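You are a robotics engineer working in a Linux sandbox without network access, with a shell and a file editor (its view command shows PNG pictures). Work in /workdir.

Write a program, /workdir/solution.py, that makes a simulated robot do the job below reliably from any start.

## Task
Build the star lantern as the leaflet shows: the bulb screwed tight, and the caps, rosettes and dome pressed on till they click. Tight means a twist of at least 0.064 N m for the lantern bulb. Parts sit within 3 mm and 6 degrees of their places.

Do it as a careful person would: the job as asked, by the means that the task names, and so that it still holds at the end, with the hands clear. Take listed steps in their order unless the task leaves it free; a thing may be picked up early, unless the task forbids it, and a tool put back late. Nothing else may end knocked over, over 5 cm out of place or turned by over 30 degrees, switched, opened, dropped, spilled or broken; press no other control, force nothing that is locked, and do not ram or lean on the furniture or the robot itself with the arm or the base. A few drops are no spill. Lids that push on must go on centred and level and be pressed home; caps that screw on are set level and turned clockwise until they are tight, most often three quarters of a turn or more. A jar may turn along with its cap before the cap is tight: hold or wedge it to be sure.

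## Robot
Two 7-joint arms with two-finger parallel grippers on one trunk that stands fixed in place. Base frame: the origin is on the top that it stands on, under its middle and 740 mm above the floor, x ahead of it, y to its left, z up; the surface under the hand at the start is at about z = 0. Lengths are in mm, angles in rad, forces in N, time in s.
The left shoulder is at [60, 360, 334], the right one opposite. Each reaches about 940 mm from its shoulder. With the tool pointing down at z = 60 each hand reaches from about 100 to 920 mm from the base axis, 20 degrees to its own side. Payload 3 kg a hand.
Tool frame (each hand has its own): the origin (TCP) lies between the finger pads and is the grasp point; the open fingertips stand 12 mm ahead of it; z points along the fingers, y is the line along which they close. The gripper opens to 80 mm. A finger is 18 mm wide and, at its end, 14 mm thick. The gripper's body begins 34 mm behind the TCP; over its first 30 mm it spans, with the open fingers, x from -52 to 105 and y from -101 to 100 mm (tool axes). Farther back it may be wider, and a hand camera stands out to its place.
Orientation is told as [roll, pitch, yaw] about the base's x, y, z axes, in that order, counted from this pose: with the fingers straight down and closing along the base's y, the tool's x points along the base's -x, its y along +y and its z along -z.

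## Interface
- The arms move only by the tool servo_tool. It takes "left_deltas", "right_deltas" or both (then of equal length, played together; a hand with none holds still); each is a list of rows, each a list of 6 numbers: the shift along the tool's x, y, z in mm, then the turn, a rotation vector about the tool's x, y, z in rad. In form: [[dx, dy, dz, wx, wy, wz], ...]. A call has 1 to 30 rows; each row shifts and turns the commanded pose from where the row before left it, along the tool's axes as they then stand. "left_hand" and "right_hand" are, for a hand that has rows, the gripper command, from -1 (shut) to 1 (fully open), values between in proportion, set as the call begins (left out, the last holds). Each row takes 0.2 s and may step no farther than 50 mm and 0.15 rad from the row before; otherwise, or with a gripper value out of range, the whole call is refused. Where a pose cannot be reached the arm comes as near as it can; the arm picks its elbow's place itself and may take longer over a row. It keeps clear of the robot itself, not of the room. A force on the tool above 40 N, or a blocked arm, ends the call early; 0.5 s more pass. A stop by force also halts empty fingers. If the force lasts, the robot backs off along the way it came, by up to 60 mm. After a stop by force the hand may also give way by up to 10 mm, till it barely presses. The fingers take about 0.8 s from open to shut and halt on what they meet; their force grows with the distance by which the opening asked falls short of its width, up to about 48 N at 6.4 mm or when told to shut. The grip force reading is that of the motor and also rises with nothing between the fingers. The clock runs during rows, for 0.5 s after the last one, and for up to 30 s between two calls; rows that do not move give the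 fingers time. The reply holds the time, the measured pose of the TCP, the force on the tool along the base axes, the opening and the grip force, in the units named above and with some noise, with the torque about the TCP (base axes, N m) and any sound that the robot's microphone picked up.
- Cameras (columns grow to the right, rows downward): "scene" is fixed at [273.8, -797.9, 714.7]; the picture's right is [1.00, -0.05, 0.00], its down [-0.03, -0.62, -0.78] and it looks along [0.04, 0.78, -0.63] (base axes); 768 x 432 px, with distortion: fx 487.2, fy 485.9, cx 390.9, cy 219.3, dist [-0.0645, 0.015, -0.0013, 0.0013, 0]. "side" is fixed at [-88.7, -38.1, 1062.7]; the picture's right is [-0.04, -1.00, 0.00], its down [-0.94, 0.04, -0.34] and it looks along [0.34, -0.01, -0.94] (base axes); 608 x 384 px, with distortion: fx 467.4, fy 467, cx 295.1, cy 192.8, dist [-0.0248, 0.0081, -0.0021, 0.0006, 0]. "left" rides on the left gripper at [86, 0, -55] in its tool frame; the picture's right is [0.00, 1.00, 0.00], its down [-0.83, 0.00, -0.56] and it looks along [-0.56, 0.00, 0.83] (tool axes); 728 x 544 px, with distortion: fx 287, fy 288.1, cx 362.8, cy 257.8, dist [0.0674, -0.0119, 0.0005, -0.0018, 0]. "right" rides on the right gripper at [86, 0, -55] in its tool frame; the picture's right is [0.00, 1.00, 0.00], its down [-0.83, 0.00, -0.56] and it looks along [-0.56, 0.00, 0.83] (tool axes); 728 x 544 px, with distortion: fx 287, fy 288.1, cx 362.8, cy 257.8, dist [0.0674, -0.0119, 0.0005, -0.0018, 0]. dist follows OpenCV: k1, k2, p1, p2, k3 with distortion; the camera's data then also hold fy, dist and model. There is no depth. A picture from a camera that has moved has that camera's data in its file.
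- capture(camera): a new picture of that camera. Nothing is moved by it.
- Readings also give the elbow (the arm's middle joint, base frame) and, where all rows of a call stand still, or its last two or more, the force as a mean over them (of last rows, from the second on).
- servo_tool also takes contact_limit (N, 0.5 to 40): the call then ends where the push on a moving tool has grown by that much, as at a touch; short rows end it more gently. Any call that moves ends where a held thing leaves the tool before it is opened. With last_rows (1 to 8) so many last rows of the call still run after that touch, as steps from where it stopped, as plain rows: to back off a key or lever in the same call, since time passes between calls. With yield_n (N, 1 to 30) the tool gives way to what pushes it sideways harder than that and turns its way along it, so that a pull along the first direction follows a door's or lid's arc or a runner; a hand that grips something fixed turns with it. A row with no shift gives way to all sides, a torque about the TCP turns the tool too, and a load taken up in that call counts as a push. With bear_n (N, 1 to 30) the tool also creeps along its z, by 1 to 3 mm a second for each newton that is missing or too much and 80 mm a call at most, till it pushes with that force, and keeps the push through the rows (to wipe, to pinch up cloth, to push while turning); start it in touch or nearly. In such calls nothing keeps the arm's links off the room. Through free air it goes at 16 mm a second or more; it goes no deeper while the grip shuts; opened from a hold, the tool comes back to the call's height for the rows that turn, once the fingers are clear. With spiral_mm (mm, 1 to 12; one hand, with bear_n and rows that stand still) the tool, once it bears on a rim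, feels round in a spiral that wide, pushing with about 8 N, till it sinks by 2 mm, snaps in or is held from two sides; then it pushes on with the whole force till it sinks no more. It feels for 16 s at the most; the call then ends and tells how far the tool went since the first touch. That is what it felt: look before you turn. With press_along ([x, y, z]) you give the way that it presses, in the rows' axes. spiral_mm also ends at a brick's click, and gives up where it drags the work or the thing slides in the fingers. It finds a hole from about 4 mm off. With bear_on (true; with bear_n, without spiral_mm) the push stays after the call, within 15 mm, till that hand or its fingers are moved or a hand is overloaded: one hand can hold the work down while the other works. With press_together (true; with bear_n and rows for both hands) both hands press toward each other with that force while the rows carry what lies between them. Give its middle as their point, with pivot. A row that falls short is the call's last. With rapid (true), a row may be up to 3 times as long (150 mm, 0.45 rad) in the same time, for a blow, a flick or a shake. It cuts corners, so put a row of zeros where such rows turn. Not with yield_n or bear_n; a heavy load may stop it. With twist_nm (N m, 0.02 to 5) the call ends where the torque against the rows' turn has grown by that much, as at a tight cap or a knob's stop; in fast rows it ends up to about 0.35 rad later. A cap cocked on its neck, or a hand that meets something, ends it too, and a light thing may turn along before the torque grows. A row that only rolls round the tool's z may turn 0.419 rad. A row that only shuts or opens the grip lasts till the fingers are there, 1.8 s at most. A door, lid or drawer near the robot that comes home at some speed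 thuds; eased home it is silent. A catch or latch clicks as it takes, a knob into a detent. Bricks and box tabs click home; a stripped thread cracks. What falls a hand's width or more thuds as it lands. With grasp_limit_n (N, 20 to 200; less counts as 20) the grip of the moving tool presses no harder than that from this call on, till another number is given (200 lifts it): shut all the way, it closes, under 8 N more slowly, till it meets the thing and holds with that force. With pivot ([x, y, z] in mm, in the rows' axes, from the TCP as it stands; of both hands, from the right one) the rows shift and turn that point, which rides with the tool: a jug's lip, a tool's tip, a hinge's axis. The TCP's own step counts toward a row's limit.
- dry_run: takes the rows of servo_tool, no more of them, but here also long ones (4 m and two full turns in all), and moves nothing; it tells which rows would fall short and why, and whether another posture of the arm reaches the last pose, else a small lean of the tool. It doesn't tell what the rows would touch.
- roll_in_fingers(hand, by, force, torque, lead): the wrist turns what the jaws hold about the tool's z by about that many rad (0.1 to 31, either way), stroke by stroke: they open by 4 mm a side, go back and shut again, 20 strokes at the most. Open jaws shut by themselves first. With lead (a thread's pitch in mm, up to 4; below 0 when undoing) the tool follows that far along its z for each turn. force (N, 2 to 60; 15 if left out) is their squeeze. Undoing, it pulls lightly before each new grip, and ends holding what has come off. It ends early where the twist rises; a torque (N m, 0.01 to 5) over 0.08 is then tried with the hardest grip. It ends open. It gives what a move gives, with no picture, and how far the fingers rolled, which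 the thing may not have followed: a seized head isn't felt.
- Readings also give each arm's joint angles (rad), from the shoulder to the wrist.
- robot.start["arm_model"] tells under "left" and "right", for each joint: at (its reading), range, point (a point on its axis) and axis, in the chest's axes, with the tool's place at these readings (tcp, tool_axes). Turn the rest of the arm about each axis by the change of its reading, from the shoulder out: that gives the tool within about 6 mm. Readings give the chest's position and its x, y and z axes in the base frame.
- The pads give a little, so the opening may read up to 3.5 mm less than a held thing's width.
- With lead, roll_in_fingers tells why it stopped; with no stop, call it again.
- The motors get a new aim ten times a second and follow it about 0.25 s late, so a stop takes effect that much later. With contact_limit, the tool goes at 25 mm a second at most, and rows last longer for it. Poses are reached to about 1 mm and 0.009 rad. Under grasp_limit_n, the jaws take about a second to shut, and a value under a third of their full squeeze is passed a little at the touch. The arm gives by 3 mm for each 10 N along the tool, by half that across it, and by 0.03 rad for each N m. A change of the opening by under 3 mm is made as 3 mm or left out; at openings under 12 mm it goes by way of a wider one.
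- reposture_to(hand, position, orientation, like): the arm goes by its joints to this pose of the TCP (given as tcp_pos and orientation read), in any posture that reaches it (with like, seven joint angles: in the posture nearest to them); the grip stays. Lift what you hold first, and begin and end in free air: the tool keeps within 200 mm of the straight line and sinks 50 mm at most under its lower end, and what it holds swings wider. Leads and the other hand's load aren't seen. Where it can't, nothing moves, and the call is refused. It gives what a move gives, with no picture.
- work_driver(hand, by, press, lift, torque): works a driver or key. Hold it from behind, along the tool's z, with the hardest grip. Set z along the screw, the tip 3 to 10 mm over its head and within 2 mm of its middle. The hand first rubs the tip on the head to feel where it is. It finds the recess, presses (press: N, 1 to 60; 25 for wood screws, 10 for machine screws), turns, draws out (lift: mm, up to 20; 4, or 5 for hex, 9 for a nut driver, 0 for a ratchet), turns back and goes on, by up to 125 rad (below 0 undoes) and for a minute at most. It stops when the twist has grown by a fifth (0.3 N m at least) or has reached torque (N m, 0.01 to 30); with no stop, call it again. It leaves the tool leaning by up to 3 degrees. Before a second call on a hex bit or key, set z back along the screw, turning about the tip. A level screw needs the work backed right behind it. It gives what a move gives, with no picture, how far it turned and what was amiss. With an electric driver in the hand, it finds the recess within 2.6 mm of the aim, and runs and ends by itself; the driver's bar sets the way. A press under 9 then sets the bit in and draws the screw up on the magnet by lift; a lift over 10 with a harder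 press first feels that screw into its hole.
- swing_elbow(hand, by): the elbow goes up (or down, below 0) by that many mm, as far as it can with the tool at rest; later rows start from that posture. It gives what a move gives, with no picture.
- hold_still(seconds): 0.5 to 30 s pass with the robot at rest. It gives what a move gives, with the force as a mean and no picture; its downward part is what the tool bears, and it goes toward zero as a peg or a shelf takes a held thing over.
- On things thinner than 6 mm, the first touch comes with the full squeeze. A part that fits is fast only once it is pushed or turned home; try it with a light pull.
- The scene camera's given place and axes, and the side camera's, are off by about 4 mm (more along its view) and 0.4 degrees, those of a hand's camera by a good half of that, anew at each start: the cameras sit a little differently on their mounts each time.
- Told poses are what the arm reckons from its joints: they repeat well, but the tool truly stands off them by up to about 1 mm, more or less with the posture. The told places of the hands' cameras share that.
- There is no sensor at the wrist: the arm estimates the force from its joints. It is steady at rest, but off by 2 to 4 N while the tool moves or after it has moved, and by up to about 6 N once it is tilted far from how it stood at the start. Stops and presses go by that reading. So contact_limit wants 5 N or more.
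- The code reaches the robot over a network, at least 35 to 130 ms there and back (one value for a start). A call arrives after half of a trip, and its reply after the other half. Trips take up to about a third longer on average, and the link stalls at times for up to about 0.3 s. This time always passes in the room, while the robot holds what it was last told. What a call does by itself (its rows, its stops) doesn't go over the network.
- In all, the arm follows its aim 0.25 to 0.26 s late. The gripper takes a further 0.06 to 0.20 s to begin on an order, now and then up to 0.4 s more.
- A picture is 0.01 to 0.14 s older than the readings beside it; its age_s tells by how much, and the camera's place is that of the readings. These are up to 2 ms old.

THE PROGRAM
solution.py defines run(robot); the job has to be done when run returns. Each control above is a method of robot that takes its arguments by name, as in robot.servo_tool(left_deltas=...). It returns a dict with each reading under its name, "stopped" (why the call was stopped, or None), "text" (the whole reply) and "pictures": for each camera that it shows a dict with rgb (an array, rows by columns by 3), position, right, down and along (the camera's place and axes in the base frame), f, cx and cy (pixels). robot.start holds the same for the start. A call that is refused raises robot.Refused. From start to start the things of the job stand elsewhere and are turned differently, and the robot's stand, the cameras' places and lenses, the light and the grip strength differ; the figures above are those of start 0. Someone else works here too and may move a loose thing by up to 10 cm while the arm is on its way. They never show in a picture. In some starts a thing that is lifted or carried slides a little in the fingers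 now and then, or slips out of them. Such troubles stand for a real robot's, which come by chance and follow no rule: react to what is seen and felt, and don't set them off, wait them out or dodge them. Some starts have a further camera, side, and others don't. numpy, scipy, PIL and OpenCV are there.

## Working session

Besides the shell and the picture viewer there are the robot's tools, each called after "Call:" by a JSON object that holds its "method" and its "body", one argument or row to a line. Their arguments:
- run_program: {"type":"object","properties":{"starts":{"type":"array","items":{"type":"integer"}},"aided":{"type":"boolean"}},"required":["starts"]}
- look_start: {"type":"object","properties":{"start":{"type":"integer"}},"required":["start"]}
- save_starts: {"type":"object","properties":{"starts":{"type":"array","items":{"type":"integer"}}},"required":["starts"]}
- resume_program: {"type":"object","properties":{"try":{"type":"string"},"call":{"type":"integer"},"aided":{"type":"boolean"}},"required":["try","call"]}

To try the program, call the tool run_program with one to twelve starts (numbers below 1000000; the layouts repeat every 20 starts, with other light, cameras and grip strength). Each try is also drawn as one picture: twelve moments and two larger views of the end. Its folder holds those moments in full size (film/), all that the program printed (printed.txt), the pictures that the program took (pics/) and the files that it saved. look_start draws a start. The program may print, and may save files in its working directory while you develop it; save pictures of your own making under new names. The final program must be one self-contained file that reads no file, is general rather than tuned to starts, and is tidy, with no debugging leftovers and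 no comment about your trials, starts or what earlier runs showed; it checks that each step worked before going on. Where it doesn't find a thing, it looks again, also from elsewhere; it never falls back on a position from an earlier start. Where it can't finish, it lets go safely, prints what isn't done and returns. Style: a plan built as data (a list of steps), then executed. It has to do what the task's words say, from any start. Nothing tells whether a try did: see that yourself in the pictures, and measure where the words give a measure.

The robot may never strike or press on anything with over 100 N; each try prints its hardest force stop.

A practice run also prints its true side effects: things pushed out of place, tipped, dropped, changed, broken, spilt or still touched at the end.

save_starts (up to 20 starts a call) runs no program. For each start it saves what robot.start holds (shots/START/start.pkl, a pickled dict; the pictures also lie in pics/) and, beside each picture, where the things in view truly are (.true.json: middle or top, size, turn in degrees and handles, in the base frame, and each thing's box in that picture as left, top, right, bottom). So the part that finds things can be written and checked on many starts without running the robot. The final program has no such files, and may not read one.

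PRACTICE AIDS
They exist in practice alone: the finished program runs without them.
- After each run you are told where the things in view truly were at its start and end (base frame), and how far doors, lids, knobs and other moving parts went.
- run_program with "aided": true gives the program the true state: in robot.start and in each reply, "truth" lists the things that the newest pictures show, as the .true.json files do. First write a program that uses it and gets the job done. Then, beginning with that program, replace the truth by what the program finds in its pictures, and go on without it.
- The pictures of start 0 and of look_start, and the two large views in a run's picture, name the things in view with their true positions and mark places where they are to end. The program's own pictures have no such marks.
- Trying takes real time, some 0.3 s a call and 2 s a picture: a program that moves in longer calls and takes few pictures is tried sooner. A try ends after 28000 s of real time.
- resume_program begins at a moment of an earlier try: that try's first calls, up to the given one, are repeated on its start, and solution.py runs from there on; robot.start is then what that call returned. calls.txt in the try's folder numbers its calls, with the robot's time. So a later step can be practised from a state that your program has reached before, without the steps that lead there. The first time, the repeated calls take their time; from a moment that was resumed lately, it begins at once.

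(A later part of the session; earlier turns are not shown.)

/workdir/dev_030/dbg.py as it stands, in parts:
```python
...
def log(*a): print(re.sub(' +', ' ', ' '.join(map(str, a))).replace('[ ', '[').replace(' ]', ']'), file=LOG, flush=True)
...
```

Call:
{"method": "run_program", "body": {
  "starts": [2,4,5,7,9,10]
}}

```text
start 2: the program ran to its end; ended at 347 s after 172 calls; force stops 0; side effects: none; picture: runs/035_start2/film.png
truly, at the start (base frame, mm): lantern frame middle [341.0, 32.0, 22.0], turned -99.0 degrees; red star point middle [389.0, 271.0, 14.0], turned -82.0 degrees; yellow star point middle [219.0, 388.0, 14.0], turned -100.0 degrees; blue star point middle [392.0, 376.0, 14.0], turned -87.0 degrees; orange star point middle [225.0, 278.0, 14.0], turned -78.0 degrees; purple star point middle [305.0, 385.0, 14.0], turned -97.0 degrees; brass cap middle [253.0, -185.0, 13.0], turned -86.0 degrees; brass cap middle [205.0, -223.0, 13.0], turned -86.0 degrees; brass cap middle [255.0, -260.0, 13.0], turned -86.0 degrees; brass cap middle [210.0, -303.0, 13.0], turned -86.0 degrees; brass cap middle [262.0, -335.0, 13.0], turned -86.0 degrees; green rosette middle [388.0, -180.0, 14.0], turned -86.0 degrees; green rosette middle [394.0, -249.0, 14.0], turned -69.0 degrees; green rosette middle [318.0, -186.0, 14.0], turned -52.0 degrees; green rosette middle [320.0, -256.0, 14.0], turned -35.0 degrees; green rosette middle [327.0, -326.0, 14.0], turned -18.0 degrees
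truly, at the end (base frame, mm): lantern frame middle [341.0, 32.0, 22.0], turned -99.0 degrees; red star point middle [389.0, 271.0, 14.0], turned -82.0 degrees; yellow star point middle [219.0, 388.0, 14.0], turned -100.0 degrees; blue star point middle [392.0, 376.0, 14.0], turned -87.0 degrees; orange star point middle [225.0, 278.0, 14.0], turned -78.0 degrees; purple star point middle [305.0, 385.0, 14.0], turned -97.0 degrees; brass cap middle [253.0, -185.0, 13.0], turned -86.0 degrees; brass cap middle [205.0, -223.0, 13.0], turned -86.0 degrees; brass cap middle [255.0, -260.0, 13.0], turned -86.0 degrees; brass cap middle [210.0, -303.0, 13.0], turned -86.0 degrees; brass cap middle [262.0, -335.0, 13.0], turned -86.0 degrees; green rosette middle [388.0, -180.0, 14.0], turned -86.0 degrees; green rosette middle [394.0, -249.0, 14.0], turned -69.0 degrees; green rosette middle [318.0, -186.0, 14.0], turned -52.0 degrees; green rosette middle [320.0, -256.0, 14.0], turned -35.0 degrees; green rosette middle [327.0, -326.0, 14.0], turned -18.0 degrees
bulb: test drop at [330.  34.  88.]
bulb: the right hand didn't get where it was sent
bulb: no bulb was found
Not done: bulb

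start 4: the program ran to its end; ended at 442 s after 211 calls; force stops 0; side effects: none; picture: runs/035_start4/film.png
truly, at the start (base frame, mm): lantern frame middle [293.0, -8.0, 22.0], turned -175.0 degrees; red star point middle [404.0, 254.0, 14.0], turned -84.0 degrees; yellow star point middle [238.0, 376.0, 14.0], turned -102.0 degrees; blue star point middle [411.0, 359.0, 14.0], turned -89.0 degrees; orange star point middle [241.0, 266.0, 14.0], turned -80.0 degrees; purple star point middle [324.0, 370.0, 14.0], turned -99.0 degrees; brass cap middle [285.0, -235.0, 13.0], turned -90.0 degrees; brass cap middle [235.0, -270.0, 13.0], turned -90.0 degrees; brass cap middle [282.0, -310.0, 13.0], turned -90.0 degrees; brass cap middle [235.0, -350.0, 13.0], turned -90.0 degrees; brass cap middle [285.0, -385.0, 13.0], turned -90.0 degrees; green rosette middle [420.0, -238.0, 14.0], turned -90.0 degrees; green rosette middle [422.0, -308.0, 14.0], turned -73.0 degrees; green rosette middle [350.0, -240.0, 14.0], turned -56.0 degrees; green rosette middle [348.0, -310.0, 14.0], turned -39.0 degrees; green rosette middle [350.0, -380.0, 14.0], turned -22.0 degrees
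truly, at the end (base frame, mm): lantern frame middle [293.0, -7.0, 22.0], turned -175.0 degrees; red star point middle [404.0, 254.0, 14.0], turned -84.0 degrees; yellow star point middle [238.0, 376.0, 14.0], turned -102.0 degrees; blue star point middle [411.0, 359.0, 14.0], turned -89.0 degrees; orange star point middle [241.0, 266.0, 14.0], turned -80.0 degrees; purple star point middle [324.0, 370.0, 14.0], turned -99.0 degrees; brass cap middle [285.0, -235.0, 13.0], turned -90.0 degrees; brass cap middle [235.0, -270.0, 13.0], turned -90.0 degrees; brass cap middle [282.0, -310.0, 13.0], turned -90.0 degrees; brass cap middle [235.0, -350.0, 13.0], turned -90.0 degrees; brass cap middle [285.0, -385.0, 13.0], turned -90.0 degrees; green rosette middle [420.0, -238.0, 14.0], turned -90.0 degrees; green rosette middle [422.0, -308.0, 14.0], turned -73.0 degrees; green rosette middle [350.0, -240.0, 14.0], turned -56.0 degrees; green rosette middle [348.0, -310.0, 14.0], turned -39.0 degrees; green rosette middle [350.0, -380.0, 14.0], turned -22.0 degrees
bulb: test drop at [293.   0.  75.]
Not done: bulb

start 5: the program ran to its end; ended at 414 s after 163 calls; force stops 0; side effects: none; picture: runs/035_start5/film.png
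truly, at the start (base frame, mm): lantern frame middle [310.0, -4.0, 22.0], turned -89.0 degrees; red star point middle [384.0, 241.0, 14.0], turned -93.0 degrees; yellow star point middle [239.0, 388.0, 14.0], turned -111.0 degrees; blue star point middle [407.0, 344.0, 14.0], turned -98.0 degrees; orange star point middle [224.0, 278.0, 14.0], turned -89.0 degrees; purple star point middle [322.0, 368.0, 14.0], turned -108.0 degrees; brass cap middle [256.0, -208.0, 13.0], turned -89.0 degrees; brass cap middle [206.0, -244.0, 13.0], turned -89.0 degrees; brass cap middle [254.0, -283.0, 13.0], turned -89.0 degrees; brass cap middle [208.0, -324.0, 13.0], turned -89.0 degrees; brass cap middle [259.0, -358.0, 13.0], turned -89.0 degrees; green rosette middle [391.0, -209.0, 14.0], turned -89.0 degrees; green rosette middle [394.0, -279.0, 14.0], turned -72.0 degrees; green rosette middle [321.0, -212.0, 14.0], turned -55.0 degrees; green rosette middle [320.0, -282.0, 14.0], turned -38.0 degrees; green rosette middle [323.0, -352.0, 14.0], turned -21.0 degrees
truly, at the end (base frame, mm): lantern frame middle [309.0, -5.0, 22.0], turned -89.0 degrees; red star point middle [384.0, 241.0, 14.0], turned -93.0 degrees; yellow star point middle [239.0, 388.0, 14.0], turned -111.0 degrees; blue star point middle [407.0, 344.0, 14.0], turned -98.0 degrees; orange star point middle [224.0, 278.0, 14.0], turned -89.0 degrees; purple star point middle [322.0, 368.0, 14.0], turned -108.0 degrees; brass cap middle [256.0, -208.0, 13.0], turned -89.0 degrees; brass cap middle [206.0, -244.0, 13.0], turned -89.0 degrees; brass cap middle [254.0, -283.0, 13.0], turned -89.0 degrees; brass cap middle [208.0, -324.0, 13.0], turned -89.0 degrees; brass cap middle [259.0, -358.0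, 13.0], turned -89.0 degrees; green rosette middle [391.0, -209.0, 14.0], turned -89.0 degrees; green rosette middle [394.0, -279.0, 14.0], turned -72.0 degrees; green rosette middle [321.0, -212.0, 14.0], turned -55.0 degrees; green rosette middle [320.0, -282.0, 14.0], turned -38.0 degrees; green rosette middle [323.0, -352.0, 14.0], turned -21.0 degrees
bulb: test drop at [311. -42.  88.]
The lantern is built.

start 7: the program ran to its end; ended at 387 s after 181 calls; force stops 0; side effects: none; picture: runs/035_start7/film.png
truly, at the start (base frame, mm): lantern frame middle [316.0, -27.0, 22.0], turned -92.0 degrees; red star point middle [412.0, 254.0, 14.0], turned -78.0 degrees; yellow star point middle [233.0, 357.0, 14.0], turned -96.0 degrees; blue star point middle [407.0, 358.0, 14.0], turned -83.0 degrees; orange star point middle [248.0, 248.0, 14.0], turned -74.0 degrees; purple star point middle [319.0, 360.0, 14.0], turned -93.0 degrees; brass cap middle [274.0, -224.0, 13.0], turned -92.0 degrees; brass cap middle [223.0, -257.0, 13.0], turned -92.0 degrees; brass cap middle [268.0, -299.0, 13.0], turned -92.0 degrees; brass cap middle [220.0, -337.0, 13.0], turned -92.0 degrees; brass cap middle [268.0, -374.0, 13.0], turned -92.0 degrees; green rosette middle [409.0, -232.0, 14.0], turned -92.0 degrees; green rosette middle [408.0, -302.0, 14.0], turned -75.0 degrees; green rosette middle [339.0, -232.0, 14.0], turned -58.0 degrees; green rosette middle [334.0, -302.0, 14.0], turned -41.0 degrees; green rosette middle [334.0, -372.0, 14.0], turned -24.0 degrees
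truly, at the end (base frame, mm): lantern frame middle [316.0, -27.0, 22.0], turned -92.0 degrees; red star point middle [412.0, 254.0, 14.0], turned -78.0 degrees; yellow star point middle [233.0, 357.0, 14.0], turned -96.0 degrees; blue star point middle [407.0, 358.0, 14.0], turned -83.0 degrees; orange star point middle [248.0, 248.0, 14.0], turned -74.0 degrees; purple star point middle [319.0, 360.0, 14.0], turned -93.0 degrees; brass cap middle [274.0, -224.0, 13.0], turned -92.0 degrees; brass cap middle [223.0, -257.0, 13.0], turned -92.0 degrees; brass cap middle [268.0, -299.0, 13.0], turned -92.0 degrees; brass cap middle [220.0, -337.0, 13.0], turned -92.0 degrees; brass cap middle [268.0, -374.0, 13.0], turned -92.0 degrees; green rosette middle [409.0, -232.0, 14.0], turned -92.0 degrees; green rosette middle [408.0, -302.0, 14.0], turned -75.0 degrees; green rosette middle [339.0, -232.0, 14.0], turned -58.0 degrees; green rosette middle [334.0, -302.0, 14.0], turned -41.0 degrees; green rosette middle [334.0, -372.0, 14.0], turned -24.0 degrees
bulb: test drop at [305. -26.  88.]
bulb: the fingers met something beside the bulb
Not done: bulb

start 9: the program ran to its end; ended at 348 s after 139 calls; force stops 0; side effects: none; picture: runs/035_start9/film.png
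truly, at the start (base frame, mm): lantern frame middle [305.0, -17.0, 22.0], turned -82.0 degrees; red star point middle [414.0, 223.0, 14.0], turned -88.0 degrees; yellow star point middle [257.0, 356.0, 14.0], turned -106.0 degrees; blue star point middle [428.0, 327.0, 14.0], turned -93.0 degrees; orange star point middle [252.0, 246.0, 14.0], turned -84.0 degrees; purple star point middle [342.0, 344.0, 14.0], turned -103.0 degrees; brass cap middle [271.0, -231.0, 13.0], turned -92.0 degrees; brass cap middle [220.0, -264.0, 13.0], turned -92.0 degrees; brass cap middle [265.0, -306.0, 13.0], turned -92.0 degrees; brass cap middle [217.0, -344.0, 13.0], turned -92.0 degrees; brass cap middle [265.0, -381.0, 13.0], turned -92.0 degrees; green rosette middle [406.0, -240.0, 14.0], turned -92.0 degrees; green rosette middle [405.0, -310.0, 14.0], turned -75.0 degrees; green rosette middle [336.0, -239.0, 14.0], turned -58.0 degrees; green rosette middle [331.0, -309.0, 14.0], turned -41.0 degrees; green rosette middle [330.0, -379.0, 14.0], turned -24.0 degrees
truly, at the end (base frame, mm): lantern frame middle [306.0, -18.0, 22.0], turned -82.0 degrees; red star point middle [414.0, 223.0, 14.0], turned -88.0 degrees; yellow star point middle [257.0, 356.0, 14.0], turned -106.0 degrees; blue star point middle [428.0, 327.0, 14.0], turned -93.0 degrees; orange star point middle [252.0, 246.0, 14.0], turned -84.0 degrees; purple star point middle [342.0, 344.0, 14.0], turned -103.0 degrees; brass cap middle [271.0, -231.0, 13.0], turned -92.0 degrees; brass cap middle [220.0, -264.0, 13.0], turned -92.0 degrees; brass cap middle [265.0, -306.0, 13.0], turned -92.0 degrees; brass cap middle [217.0, -344.0, 13.0], turned -92.0 degrees; brass cap middle [265.0, -381.0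, 13.0], turned -92.0 degrees; green rosette middle [408.0, -243.0, 14.0], turned -93.0 degrees; green rosette middle [405.0, -310.0, 14.0], turned -75.0 degrees; green rosette middle [336.0, -239.0, 14.0], turned -58.0 degrees; green rosette middle [331.0, -309.0, 14.0], turned -41.0 degrees; green rosette middle [330.0, -379.0, 14.0], turned -24.0 degrees
bulb: test drop at [ 339. -163.   88.]
The lantern is built.

start 10: the program ran to its end; ended at 473 s after 199 calls; force stops 0; side effects: none; picture: runs/035_start10/film.png
truly, at the start (base frame, mm): lantern frame middle [321.0, -27.0, 22.0], turned -83.0 degrees; red star point middle [384.0, 205.0, 14.0], turned -98.0 degrees; yellow star point middle [252.0, 363.0, 14.0], turned -116.0 degrees; blue star point middle [415.0, 305.0, 14.0], turned -103.0 degrees; orange star point middle [228.0, 255.0, 14.0], turned -94.0 degrees; purple star point middle [334.0, 336.0, 14.0], turned -113.0 degrees; brass cap middle [272.0, -240.0, 13.0], turned -89.0 degrees; brass cap middle [223.0, -277.0, 13.0], turned -89.0 degrees; brass cap middle [271.0, -315.0, 13.0], turned -89.0 degrees; brass cap middle [225.0, -356.0, 13.0], turned -89.0 degrees; brass cap middle [276.0, -390.0, 13.0], turned -89.0 degrees; green rosette middle [407.0, -240.0, 14.0], turned -89.0 degrees; green rosette middle [411.0, -310.0, 14.0], turned -72.0 degrees; green rosette middle [337.0, -244.0, 14.0], turned -55.0 degrees; green rosette middle [337.0, -314.0, 14.0], turned -38.0 degrees; green rosette middle [340.0, -384.0, 14.0], turned -21.0 degrees
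truly, at the end (base frame, mm): lantern frame middle [321.0, -27.0, 22.0], turned -83.0 degrees; red star point middle [384.0, 205.0, 14.0], turned -98.0 degrees; yellow star point middle [252.0, 363.0, 14.0], turned -116.0 degrees; blue star point middle [415.0, 305.0, 14.0], turned -103.0 degrees; orange star point middle [228.0, 255.0, 14.0], turned -94.0 degrees; purple star point middle [334.0, 336.0, 14.0], turned -113.0 degrees; brass cap middle [272.0, -240.0, 13.0], turned -89.0 degrees; brass cap middle [223.0, -277.0, 13.0], turned -89.0 degrees; brass cap middle [271.0, -315.0, 13.0], turned -89.0 degrees; brass cap middle [225.0, -356.0, 13.0], turned -89.0 degrees; brass cap middle [276.0, -390.0, 13.0], turned -89.0 degrees; green rosette middle [407.0, -240.0, 14.0], turned -89.0 degrees; green rosette middle [411.0, -310.0, 14.0], turned -72.0 degrees; green rosette middle [337.0, -244.0, 14.0], turned -55.0 degrees; green rosette middle [337.0, -314.0, 14.0], turned -38.0 degrees; green rosette middle [340.0, -384.0, 14.0], turned -21.0 degrees
bulb: test drop at [322. -62.  88.]
bulb: the right hand didn't get where it was sent
bulb: the bulb left the fingers
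The lantern is built.
```

```bash
cd /workdir; cat > tmp/bl.sh <<'E'
#!/bin/bash
for d in "$@"; do echo == $d; grep -B1 -A0 "zzzz" /dev/null; awk '/SETBACK|< find_stray|< pinches|> pick|> screw|SEARCH.*False/{print substr($0,1,110)} /> set_down/{k=4} k>0&&/^\. /{k--; if(k==1){sub(/ E\[.*J\[[^]]*\]/,""); print "   down " substr($0,1,110)}}' runs/$d/log.txt | sed 's/; .*//'; done
E
chmod +x tmp/bl.sh; tmp/bl.sh 035_start{2,4,5,7,9,10}
```

```text
== 035_start2
> pick bulb
< find_stray [311.4 -57.38 27.35] tilt 69 cpu7.8
< pinches 1389 1.1 [302.72 -63.59 39.6 0.62 -0.21] w25
! SETBACK set_down the right hand didn't get where it was sent
! SETBACK rescue the right hand didn't get where it was sent
   down . #66 116.4 r [514.6 -309.1 204. 0.11 0.97] w22.6 g21.4 F[2.9 -1.2 -1.3] the right forearm leant on something,
   down . #72 127.9 r [510. -349.5 33.8 0.02 0.99] w22.6 g20.9 F[3.6 -1.5 1.7] hardest press of base, trunk or arm so 
< find_stray [478.33 -351.01 12.53] tilt 90 cpu8.1
< pinches 1940 3.5 [478.01 -351.02 16.25 0.02 0.77] w25
   down . #97 182.3 r [520.1 -410. 16.9 -0.11 0.85] w24.0 g21.6 F[3.9 -2.7 1.5] hardest press of base, trunk or arm so
< find_stray [518.92 -409.98 12.68] tilt 90 cpu9.2
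< pinches 4626 3.2 [518.53 -409.94 16.66 -1.68 -0.] w37
   down . #121 237.6 r [499.9 -479.6 16.5 -0.26 0.38] w35.8 g20.4 F[1.3 -0.7 1.] hardest press of base, trunk or arm s
< find_stray [500.89 -479.47 12.22] tilt 90 cpu8.9
< pinches 4837 1.2 [498.26 -488.33 15.76 1.28 -0.42] w25
   down . #145 294.3 r [570.5 -510.2 27.3 -0.29 1.01] w23.8 g23.7 F[3.1 -2.5 -0.4] hardest press of base, trunk or arm
< find_stray [572.56 -510.28 18.03] tilt 7 cpu7.1
== 035_start4
> pick bulb
SEARCH bulb [254.31 -57.08] False true None
SEARCH bulb [234.7 -59.15] False true None
< find_stray [287.45 1.16 40.87] tilt 46 cpu23.5
< pinches 5649 0.7 [291.4 0.53 44.87 2.98 -0.] w25
   down . #87 161.2 r [360. -499.4 45.3 -0.44 0.81] w24.1 g22.7 F[-0.3 0.4 -1.1] 
< find_stray [360.54 -506.11 12.48] tilt 90 cpu9.2
< pinches 4608 1.6 [370.68 -510.56 16.16 2.73 -0.42] w25
   down . #112 224.9 r [440. -509.6 29.4 -0.38 1.04] w23.9 g21.9 F[-0.5 -1. 0.] stopped in row 13 (right hand): TOUCH
< find_stray [440.3 -509.29 18.26] tilt 13 cpu9.1
< pinches 6465 0.2 [440.3 -509.29 22.26 -0.45 -0.] w25
   down . #136 277.3 r [510.2 -530.3 22.6 -0.37 0.23] w24.5 g23.1 F[-0.4 2. -0.1] stopped in row 14 (right hand): TOUC
< find_stray [524.63 -555.54 12.33] tilt 90 cpu7.2
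< pinches 5145 1.6 [534.3 -560.95 16. 2.63 -0.42] w25
   down . #160 336.3 r [600.4 -530.1 30. -0.31 1.03] w23.6 g22.0 F[-1. 0.6 -1.9] stopped in row 13 (right hand): TOUCH
< find_stray [572.94 -513.13 12.45] tilt 90 cpu7.3
< pinches 4980 0.8 [561.96 -511.65 16.11 -0.13 -0.42] w25
   down . #184 387.1 r [490.5 -509.6 30.1 -0.34 1.03] w23.6 g22.4 F[-1.2 2.2 -0.2] stopped in row 12 (right hand): TOU
< find_stray [491.91 -509.61 18.19] tilt 10 cpu6.6
< pinches 6480 0.3 [487.94 -509.09 22.19 -0.13 -0.] w25
   down . #208 436.1 r [420.2 -539.8 23.6 -0.47 0.18] w24.5 g23.4 F[-1.8 0. 0.3] stopped in row 13 (right hand): TOUCH
== 035_start5
> pick bulb
< find_stray [356.74 -89.74 27.04] tilt 82 cpu7.5
< pinches 1203 3.9 [356.7 -89.63 34.04 0.34 -0.] w38
   down . #66 119.4 r [620.7 -389.5 19.2 -0.05 -0.42] w35.9 g21.9 F[0.4 -0.9 1.5] stopped in row 14 (right hand): TOUC
< find_stray [624.45 -389.28 12.87] tilt 90 cpu8.2
< pinches 3520 3.0 [625.55 -389.11 16.67 -0.21 0.26] w37
   down . #91 179.7 r [590.2 -459.9 16.8 -0.19 -0.42] w35.9 g24.0 F[0.4 -2.4 -0.1] stopped in row 13 (right hand): TOU
< find_stray [591.84 -459.82 12.75] tilt 90 cpu9.3
< pinches 4580 1.2 [593.91 -448.94 16.42 -1.76 -0.42] w25
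   down . #115 238.2 r [549.9 -390. 30. -0.06 1.03] w23.7 g22.2 F[3. -2. 2.5] stopped in row 13 (right hand): TOUCH
< find_stray [551.62 -390.19 18.06] tilt 7 cpu9.1
> pick bulb
> screw bulb
== 035_start7
> pick bulb
< find_stray [295.16 -0.26 29.19] tilt 61 cpu8.0
< pinches 757 1.4 [302.25 3.94 40.81 3.68 -0.] w25
! SETBACK rescue the fingers met something beside the bulb
< find_stray [293.79 5.05 32.38] tilt 54 cpu7.0
< pinches 1715 0.9 [299.62 7.03 43.43 0.33 0.52] w25
   down . #85 162.3 r [450.3 -130.3 29. 0.54 -0.42] w26.5 g20.2 F[0.7 -0.8 1.8] 
< find_stray [457.14 -125.9 12.4] tilt 90 cpu7.4
< pinches 293 4.8 [455.05 -125.82 14.84 0.24 -0.21] w38
   down . #109 224.9 r [510.6 -390.4 15.2 -0.07 0.87] w34.9 g21.3 F[-0.4 0.4 4.1] stopped in row 14 (right hand): TOUC
< find_stray [507.43 -384.73 12.6] tilt 90 cpu8.2
< pinches 3445 3.0 [503.44 -385.21 16.53 0.22 -0.] w37
   down . #133 277.1 r [579.7 -390.2 16.5 -0.06 -0.16] w35.8 g22.0 F[-0.7 -0.2 1.4] stopped in row 13 (right hand): TO
< find_stray [585.78 -390.88 12.58] tilt 90 cpu6.5
< pinches 3232 2.8 [585.8 -390.49 16.5 -0.06 -0.] w37
   down . #154 325.3 r [590.4 -469.7 16.3 -0.21 -0.43] w35.8 g20.9 F[0.1 0.4 2.9] stopped in row 14 (right hand): TOUC
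< find_stray [592.43 -470.53 12.63] tilt 90 cpu7.1
< pinches 4544 1.4 [593.85 -464.18 17.4 -1.79 -0.42] w25
   down . #178 380.6 r [520.7 -460.1 26.3 -0.21 0.95] w23.8 g21.8 F[-0.4 1.2 3.6] stopped in row 13 (right hand): TOUC
== 035_start9
> pick bulb
< find_stray [393.49 -212.52 17.2] tilt 66 cpu7.8
< pinches 164 5.7 [396.84 -207.71 27.46 1.52 -0.21] w31
   down . #66 110.1 r [419.1 -530.5 24.6 -0.44 -0.42] w29.2 g22.8 F[0.2 -0.6 0.] stopped in row 14 (right hand): TOUCH
< find_stray [421.71 -531.04 12.54] tilt 90 cpu8.9
< pinches 4540 1.4 [424.35 -539.9 16.09 1.86 -0.42] w25
   down . #91 170.6 r [350. -550.4 26.9 -0.58 1.01] w23.7 g21.5 F[3.8 -3.1 2.7] stopped in row 14 (right hand): TOUCH
< find_stray [350.22 -550.06 17.83] tilt 5 cpu8.3
> pick bulb
> screw bulb
== 035_start10
> pick bulb
< find_stray [279.77 -154.11 16.65] tilt 90 cpu8.0
< pinches 121 4.2 [277.88 -164. 27.83 1.38 -0.42] w25
! SETBACK set_down the right hand didn't get where it was sent
! SETBACK rescue the right hand didn't get where it was sent
   down . #68 114.8 r [533. -360.6 217.4 -0. 1.01] w26.9 g24.8 F[-0.7 0.5 -1.6] 
   down . #75 128.6 r [530.2 -360.6 23.4 0. 1.02] w26.9 g24.8 F[-2.9 1.4 3.2] 
< find_stray [522.2 -362.6 20.33] tilt 157 cpu8.0
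< pinches 4931 3.7 [522.14 -364.91 17.01 -1.6 -0.21] w25
! SETBACK set_down the bulb left the fingers
! SETBACK rescue the bulb left the fingers
   down . #99 177.5 r [533.5 -369.4 141.2 -1.33 -0.02] w10.9 g0.0 F[-0.2 0.9 -2.] 
< find_stray [551.22 -383.31 12.5] tilt 90 cpu9.0
< pinches 4363 3.1 [550.87 -383.14 16.47 1.11 -0.] w37
   down . #121 231.8 r [549.9 -459.8 14.8 -0.2 0.85] w36.0 g23.2 F[-2.3 -0.5 2.] stopped in row 14 (right hand): TOUCH
< find_stray [545.47 -459.28 12.65] tilt 90 cpu8.8
< pinches 4647 1.2 [547.36 -448.37 16.33 -1.74 -0.42] w25
   down . #145 287.2 r [560.4 -380.2 30.1 -0.04 1.03] w23.5 g23.3 F[-1.1 1. 0.9] stopped in row 14 (right hand): TOUCH
< find_stray [561.86 -379.71 17.92] tilt 6 cpu7.2
> pick bulb
> screw bulb
```

```bash
cd /workdir && sed -n 56,76p runs/035_start2/log.txt | cut -c1-420; echo; grep -n -A8 "> set_down" runs/035_start10/log.txt | head -44 | cut -c1-330; sed -n 60,72p runs/034_start2/log.txt | cut -c1-400; grep -l "leant" runs/*/log.txt
```

```text
< pinches 1389 1.1 [302.72 -63.59 39.6 0.62 -0.21] w25; 1.1 [308.63 -59.37 39.1 0.62 -0.21] w25; cpu3.9
. #58 97.5 r [299.7 -66.3 76.1 0.62 -0.21] w31.7 g0.0 F[0.4 2.1 -0.6] E[136 -253 633] J[1.24 0.17 -0.46 2.85 -0.59 -0.08 0.77] 
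. #59 99.0 r [299.3 -66.1 60.1 0.62 -0.21] w31.7 g0.1 F[0.6 1.2 0.6] E[138 -227 622] J[1.31 0.25 -0.52 2.84 -0.58 -0.15 0.78] 
. #60 101.6 r [302.5 -63.7 39.5 0.62 -0.21] w31.7 g0.2 F[0.4 -0.7 0.5] E[146 -201 606] J[1.29 0.35 -0.49 2.81 -0.56 -0.22 0.79] 
. #61 104.0 r [302.5 -63.7 39.5 0.62 -0.21] w22.6 g21.3 F[0.5 -0.7 0.5] E[146 -201 606] J[1.29 0.35 -0.49 2.81 -0.56 -0.22 0.79] 
. #62 105.4 r [302.6 -63.8 69.6 0.62 -0.21] w22.6 g21.7 F[0.8 0.2 -0.6] E[137 -241 628] J[1.27 0.21 -0.49 2.84 -0.58 -0.11 0.76] 
> set_down
. #64 109.8 r [509.6 -309. 225.6 0.11 0.98] w22.6 g21.2 F[3.2 -1.9 0.6] E[268 -238 554] J[0.78 0.63 -0.79 1.72 0.24 1.96 -0.28] 
. #65 114.4 r [514.3 -308.9 143.8 0.11 0.97] w22.6 g21.5 F[1.2 -1.6 1.2] E[292 -225 520] J[0.73 0.76 -0.73 1.74 0.32 1.81 -0.3] the right forearm leant on something, up to 45 N | hardest press of base, trunk or arm so far: 44 N | stopped in row 10 (right hand): the arm was blocked (forearm on something outside); the commanded pose is now the measured one
! SETBACK set_down the right hand didn't get where it was sent
! SETBACK rescue the right hand didn't get where it was sent
. #66 116.4 r [514.6 -309.1 204. 0.11 0.97] w22.6 g21.4 F[2.9 -1.2 -1.3] E[275 -238 548] J[0.75 0.66 -0.76 1.73 0.26 1.91 -0.28] the right forearm leant on something, up to 4 N | hardest press of base, trunk or arm so far: 44 N
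> survey
. #67 118.5 r [420.1 -279.6 299.8 0. 0.6] w22.6 g21.2 F[4.1 -2.2 0.] E[112 -399 654] J[1.09 -0.2 -0.89 2.26 -0.01 1.59 0.25] hardest press of base, trunk or arm so far: 44 N
~ #68 fit_frame [330.15 35.01 1.24 0.17 0.11 -8.28] d[-1.38 0.68 1.24 0.16 0.12 -0.09] n784 s0.92
< survey ros(387,-178) ros(317,-185) ros(394,-248) ros(320,-255) ros(326,-325) cap(252,-184) cap(204,-222) cap(254,-260) cap(209,-303) cap(262,-334) cpu1.1
> set_down
. #70 122.0 r [509.7 -350. 96.5 0.02 0.98] w22.6 g21.2 F[3.6 -2. 1.1] E[316 -235 493] J[0.65 0.86 -0.72 1.74 0.37 1.76 -0.34] hardest press of base, trunk or arm so far: 44 N
. #71 124.6 r [509.4 -349.7 53.8 0.02 0.98] w22.6 g21.4 F[4. -3.6 1.2] E[329 -230 467] J[0.63 0.95 -0.7 1.72 0.41 1.71 -0.35] hardest press of base, trunk or arm so far: 44 N
. #72 127.9 r [510. -349.5 33.8 0.02 0.99] w22.6 g20.9 F[3.6 -1.5 1.7] E[336 -231 453] J[0.61 0.99 -0.67 1.69 0.43 1.69 -0.34] hardest press of base, trunk or arm so far: 44 N | stopped in row 13 (right hand): TOUCH
. #73 129.3 r [510. -349.5 33.8 0.02 0.99] w36.5 g0.1 F[3.5 -1.7 1.1] E[336 -231 453] J[0.61 0.99 -0.67 1.69 0.43 1.69 -0.34] hardest press of base, trunk or arm so far: 44 N

64:> set_down
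65-. #66 109.4 r [529.3 -360.3 218.1 -0. 1.03] w26.9 g24.6 F[-2.8 1.5 0.4] E[302 -217 500] J[-2.35 -0.89 2.11 1.59 0.39 2.09 -0.46] 
66-. #67 112.8 r [532.5 -361. 158.1 -0. 1.01] w26.9 g24.9 F[-2.2 0.2 -0.4] E[316 -214 474] J[-2.39 -0.97 2.17 1.6 0.46 1.99 -0.46] the right forearm leant on something, up to 33 N | stopped in row 8 (right hand): the arm was blocked; the commanded pose is now the measured one
67-! SETBACK set_down the right hand didn't get where it was sent
68-! SETBACK rescue the right hand didn't get where it was sent
69-. #68 114.8 r [533. -360.6 217.4 -0. 1.01] w26.9 g24.8 F[-0.7 0.5 -1.6] E[303 -217 499] J[-2.35 -0.9 2.1 1.59 0.4 2.08 -0.46] 
70-> survey
71-. #69 117.0 r [419.8 -280.7 299.8 0. 0.6] w26.9 g24.8 F[0.1 -0.8 -0.5] E[90 -207 621] J[-1.24 -0.51 1.28 2.24 0.41 1.71 -0.23] 
72-. #70 118.7 r [420.1 -280.7 299.8 0. 0.6] w26.9 g24.9 F[-0.8 0.6 -1.5] E[98 -322 656] J[-0.54 -0.16 0.68 2.26 0.16 1.61 0.06] right hand out of reach, approached as far as the arm can: row 1
--
75:> set_down
76-. #73 122.0 r [529.2 -359.8 112.6 0. 1.02] w26.9 g25.3 F[-1. -0.6 -1.8] E[332 -434 500] J[-0.4 0.81 0.49 1.63 -0.23 1.83 0.21] 
77-. #74 125.4 r [530. -360.2 46. 0. 1.02] w26.9 g24.2 F[-1.8 0.6 1.3] E[352 -434 461] J[-0.37 0.94 0.44 1.58 -0.27 1.74 0.21] 
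78-. #75 128.6 r [530.2 -360.6 23.4 0. 1.02] w26.9 g24.8 F[-2.9 1.4 3.2] E[358 -434 446] J[-0.35 0.98 0.43 1.56 -0.28 1.72 0.21] 
79-. #76 129.9 r [530.5 -360.6 22.1 -0. 1.03] w36.7 g0.0 F[-1.5 -0.2 0.6] E[358 -434 445] J[-0.36 0.99 0.43 1.55 -0.27 1.72 0.21] 
80-. #77 131.5 r [530.3 -360.2 54.3 -0. 1.03] w36.7 g0.1 F[-1.1 -0.6 -0.8] E[349 -434 466] J[-0.37 0.92 0.44 1.59 -0.25 1.75 0.21] 
81-> find_stray bulb
82-. #79 133.6 r [580. -360.6 169.8 0. 0.6] w79.6 g0.0 F[-1.7 -0.2 -1.8] E[278 -425 568] J[-0.48 0.54 0.55 1.8 -0.22 1.48 0.17] 
83-~ #80 fit_frame [312.08 -27.01 0.23 0.01 0. 6.89] d[0.48 0.11 0.23 0.01 0. -0.07] n91 s0.63
--
99:> set_down
100-. #97 174.1 r [534.2 -369. 80.9 -1.33 -0.02] w0.0 g2.5 F[-1.7 1.3 -1.2] E[228 -339 614] J[0.24 0.29 -0.23 2.48 0.13 0.38 1.22] stopped in row 4 (right hand): the held thing left the tool; the commanded pose is now the measured one
101-! SETBACK set_down the bulb left the fingers
102-! SETBACK rescue the bulb left the fingers
103-. #98 175.5 r [534.2 -368.9 80.9 -1.32 -0.02] w10.9 g0.2 F[-1.7 1.3 -1.2] E[228 -339 614] J[0.24 0.29 -0.23 2.48 0.13 0.38 1.22] 
104-. #99 177.5 r [533.5 -369.4 141.2 -1.33 -0.02] w10.9 g0.0 F[-0.2 0.9 -2.] E[180 -351 638] J[0.27 0.13 -0.28 2.49 0.04 0.53 1.28] 
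105-> find_stray bulb
106-. #101 181.9 r [584.2 -370.1 170.8 -0.02 0.6] w79.9 g0.0 F[-1.5 -0.1 -1.7] E[281 -351 574] J[0.09 0.49 -0.12 1.78 0.04 1.47 -0.04] 
107-~ #102 fit_frame [312.01 -27.01 0.07 0.01 0.01 6.79] d[0.41 0.12 0.07 0.01 0.01 -0.16] n75 s0.63
--
123:> set_down
124-. #119 225.8 r [549.6 -460. 79.1 -0.2 0.85] w36.0 g23.6 F[-0.7 1.6 -1.2] E[337 -380 505] J[-0.01 0.77 -0.23 1.64 0.12 1.6 -0.1] 
125-. #120 228.3 r [549.6 -459.9 36.8 -0.2 0.85] w36.0 g23.5 F[-1.4 0.5 0.2] E[351 -382 481] J[-0.02 0.85 -0.22 1.62 0.13 1.54 -0.1] 
126-. #121 231.8 r [549.9 -459.8 14.8 -0.2 0.85] w36.0 g23.2 F[-2.3 -0.5 2.] E[357 -384 467] J[-0.02 0.9 -0.21 1.59 0.14 1.52 -0.1] stopped in row 14 (right hand): TOUCH
127-. #122 233.1 r [549.9 -459.8 14.8 -0.2 0.85] w47.9 g0.1 F[-1.9 -0.3 1.6] E[357 -384 467] J[-0.02 0.9 -0.21 1.59 0.14 1.52 -0.1] 
128-. #123 234.7 r [549.8 -460.1 46.3 -0.2 0.85] w47.9 g0.1 F[-2.6 0.2 -0.9] E[348 -382 487] J[-0.02 0.83 -0.22 1.62 0.13 1.56 -0.1] 
129-> find_stray bulb
130-. #125 236.6 r [599.2 -469.8 170.2 -0.2 0.6] w79.9 g0.0 F[-1.9 2. -1.2] E[300 -379 555] J[0. 0.58 -0.24 1.65 0.1 1.53 -0.08] 
131-~ #126 fit_frame [311.62 -27.17 0. 0. 0. 6.96] d[0. 0. 0. 0. 0. -0.] n0 s0.00
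--
147:> set_down
148-. #143 281.4 r [559.8 -379.9 92.8 -0.05 1.03] w23.5 g23.1 F[-1.4 -0.2 -2.] E[355 -350 473] J[0.08 0.88 -0.15 1.44 0.09 1.86 -0.07] 
149-. #144 283.8 r [559.9 -380.3 50.8 -0.04 1.03] w23.5 g23.0 F[-2.2 1.7 0.7] E[366 -350 448] J[0.07 0.96 -0.14 1.41 0.09 1.81 -0.07] 
150-. #145 287.2 r [560.4 -380.2 30.1 -0.04 1.03] w23.5 g23.3 F[-1.1 1. 0.9] E[371 -350 434] J[0.07 1. -0.14 1.39 0.09 1.79 -0.07] stopped in row 14 (right hand): TOUCH
. #61 104.2 r [359.6 2.5 41.8 1.91 -0.42] w23.5 g23.6 F[2. 0. -0.2] E[285 -312 566] J[-0.04 0.58 0.78 2.56 0.14 0.02 -1.43] 
. #62 105.6 r [359.2 2.5 70.4 1.91 -0.42] w23.5 g23.7 F[1.6 0.4 -2.] E[266 -324 585] J[-0.13 0.5 0.88 2.58 0.16 0.08 -1.41] 
> set_down
. #64 110.5 r [510.2 -309.6 157.5 0.11 0.67] w23.5 g23.5 F[1.6 -2.3 1.7] E[230 -165 533] J[-1.99 -0.79 1.98 1.99 0.55 1.58 -0.47] 
. #65 115.0 r [509.8 -310. 65.1 0.11 0.67] w23.5 g23.3 F[2. -2.3 2.4] E[260 -150 485] J[-2.09 -0.94 2.13 1.98 0.67 1.46 -0.51] the right forearm leant on something, up to 20 N | stopped in row 11 (right hand): the arm was blocked; the commanded pose is now the measured one
! SETBACK set_down the right hand didn't get where it was sent
! SETBACK rescue the right hand didn't get where it was sent
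. #66 117.1 r [510.2 -310.3 125.8 0.11 0.67] w23.5 g23.7 F[2.9 -1.1 0.4] E[240 -157 516] J[-2.02 -0.85 2.02 1.99 0.59 1.54 -0.49] 
> survey
. #67 119.3 r [420.5 -280.2 300.2 -0. 0.6] w23.5 g23.7 F[3.2 -1.8 0.] E[92 -182 606] J[-1.29 -0.6 1.31 2.23 0.46 1.75 -0.29] 
. #68 121.0 r [420.8 -280.5 300. -0. 0.6] w23.5 g23.6 F[3.1 -3.3 0.5] E[95 -297 652] J[-0.85 -0.22 0.97 2.26 0.21 1.62 0.] right hand out of reach, approached as far as the arm can: row 1
~ #69 fit_frame [332.1 34.23 -0.56 -0.05 0.11 -8.75] d[-0.17 0.54 -0.56 -0.06 0.1 0.05] n786 s0.94
< survey ros(387,-179) ros(318,-186) ros(394,-249) ros(319,-256) ros(326,-326) cap(252,-184) cap(204,-223) cap(254,-260) cap(209,-302) cap(261,-335) cpu1.2
runs/022_start26/log.txt
runs/033_start2/log.txt
runs/034_start2/log.txt
runs/035_start10/log.txt
runs/035_start2/log.txt
runs/035_start5/log.txt
runs/035_start7/log.txt
```

View /workdir/runs/035_start2/film.png

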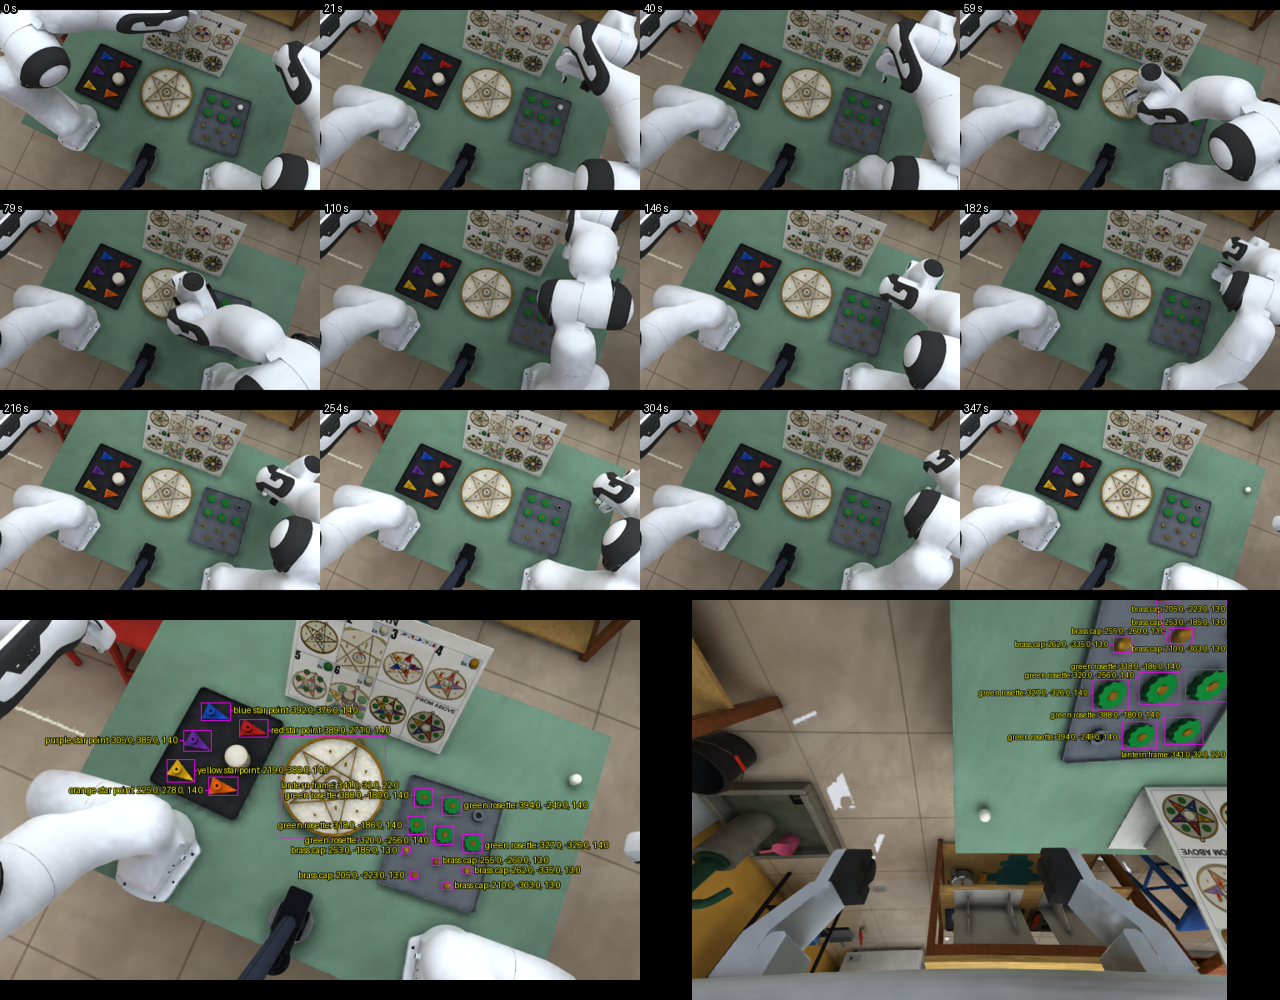

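```bash
cd /workdir && grep -H "leant" runs/*/log.txt | cut -c1-260; grep -l -i "leant\|forearm" runs/*/calls.txt runs/*/printed.txt 2>/dev/null | head
```

```text
runs/022_start26/log.txt:. #197 425.2 l [649.2 295.6 42.6 0.61 -0.42] w75.4 g0.1 F[0.6 0.1 -0.8] the left forearm leant on something, up to 5 N
runs/022_start26/log.txt:. #198 428.4 l [659.5 302.1 16.4 0.61 -0.42] w75.4 g0.0 F[1.2 -1. -0.3] the left forearm leant on something, up to 9 N
runs/033_start2/log.txt:. #66 118.3 r [511. -310.2 33.9 0.11 0.77] w22.8 g21.4 F[2.9 -1.4 4.8] E[312 -268 520] J[0.46 0.72 -0.37 1.91 0.23 1.34 -0.17] the right forearm leant on something, up to 4 N
runs/034_start2/log.txt:. #65 115.0 r [509.8 -310. 65.1 0.11 0.67] w23.5 g23.3 F[2. -2.3 2.4] E[260 -150 485] J[-2.09 -0.94 2.13 1.98 0.67 1.46 -0.51] the right forearm leant on something, up to 20 N | stopped in row 11 (right hand): the arm was blocked; the c
runs/035_start10/log.txt:. #67 112.8 r [532.5 -361. 158.1 -0. 1.01] w26.9 g24.9 F[-2.2 0.2 -0.4] E[316 -214 474] J[-2.39 -0.97 2.17 1.6 0.46 1.99 -0.46] the right forearm leant on something, up to 33 N | stopped in row 8 (right hand): the arm was blocked; the 
runs/035_start2/log.txt:. #65 114.4 r [514.3 -308.9 143.8 0.11 0.97] w22.6 g21.5 F[1.2 -1.6 1.2] E[292 -225 520] J[0.73 0.76 -0.73 1.74 0.32 1.81 -0.3] the right forearm leant on something, up to 45 N | hardest press of base, trunk or arm so far: 44 N | stoppe
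runs/035_start2/log.txt:. #66 116.4 r [514.6 -309.1 204. 0.11 0.97] w22.6 g21.4 F[2.9 -1.2 -1.3] E[275 -238 548] J[0.75 0.66 -0.76 1.73 0.26 1.91 -0.28] the right forearm leant on something, up to 4 N | hardest press of base, trunk or arm so far: 44 N
runs/035_start5/log.txt:. #84 164.8 r [631.8 -390.2 41.1 -0.21 0.26] w43.9 g0.1 F[1.2 -1.1 0.7] E[318 -341 533] J[0.14 0.66 -0.21 1.9 0.22 0.87 0.] the right forearm leant on something, up to 5 N
runs/035_start7/log.txt:. #108 221.3 r [509.9 -389.4 37.6 -0.07 0.87] w34.9 g21.1 F[0.3 0.3 2.1] E[334 -340 511] J[0.14 0.75 -0.22 1.83 0.13 1.46 -0.1] the right forearm leant on something, up to 8 N
```

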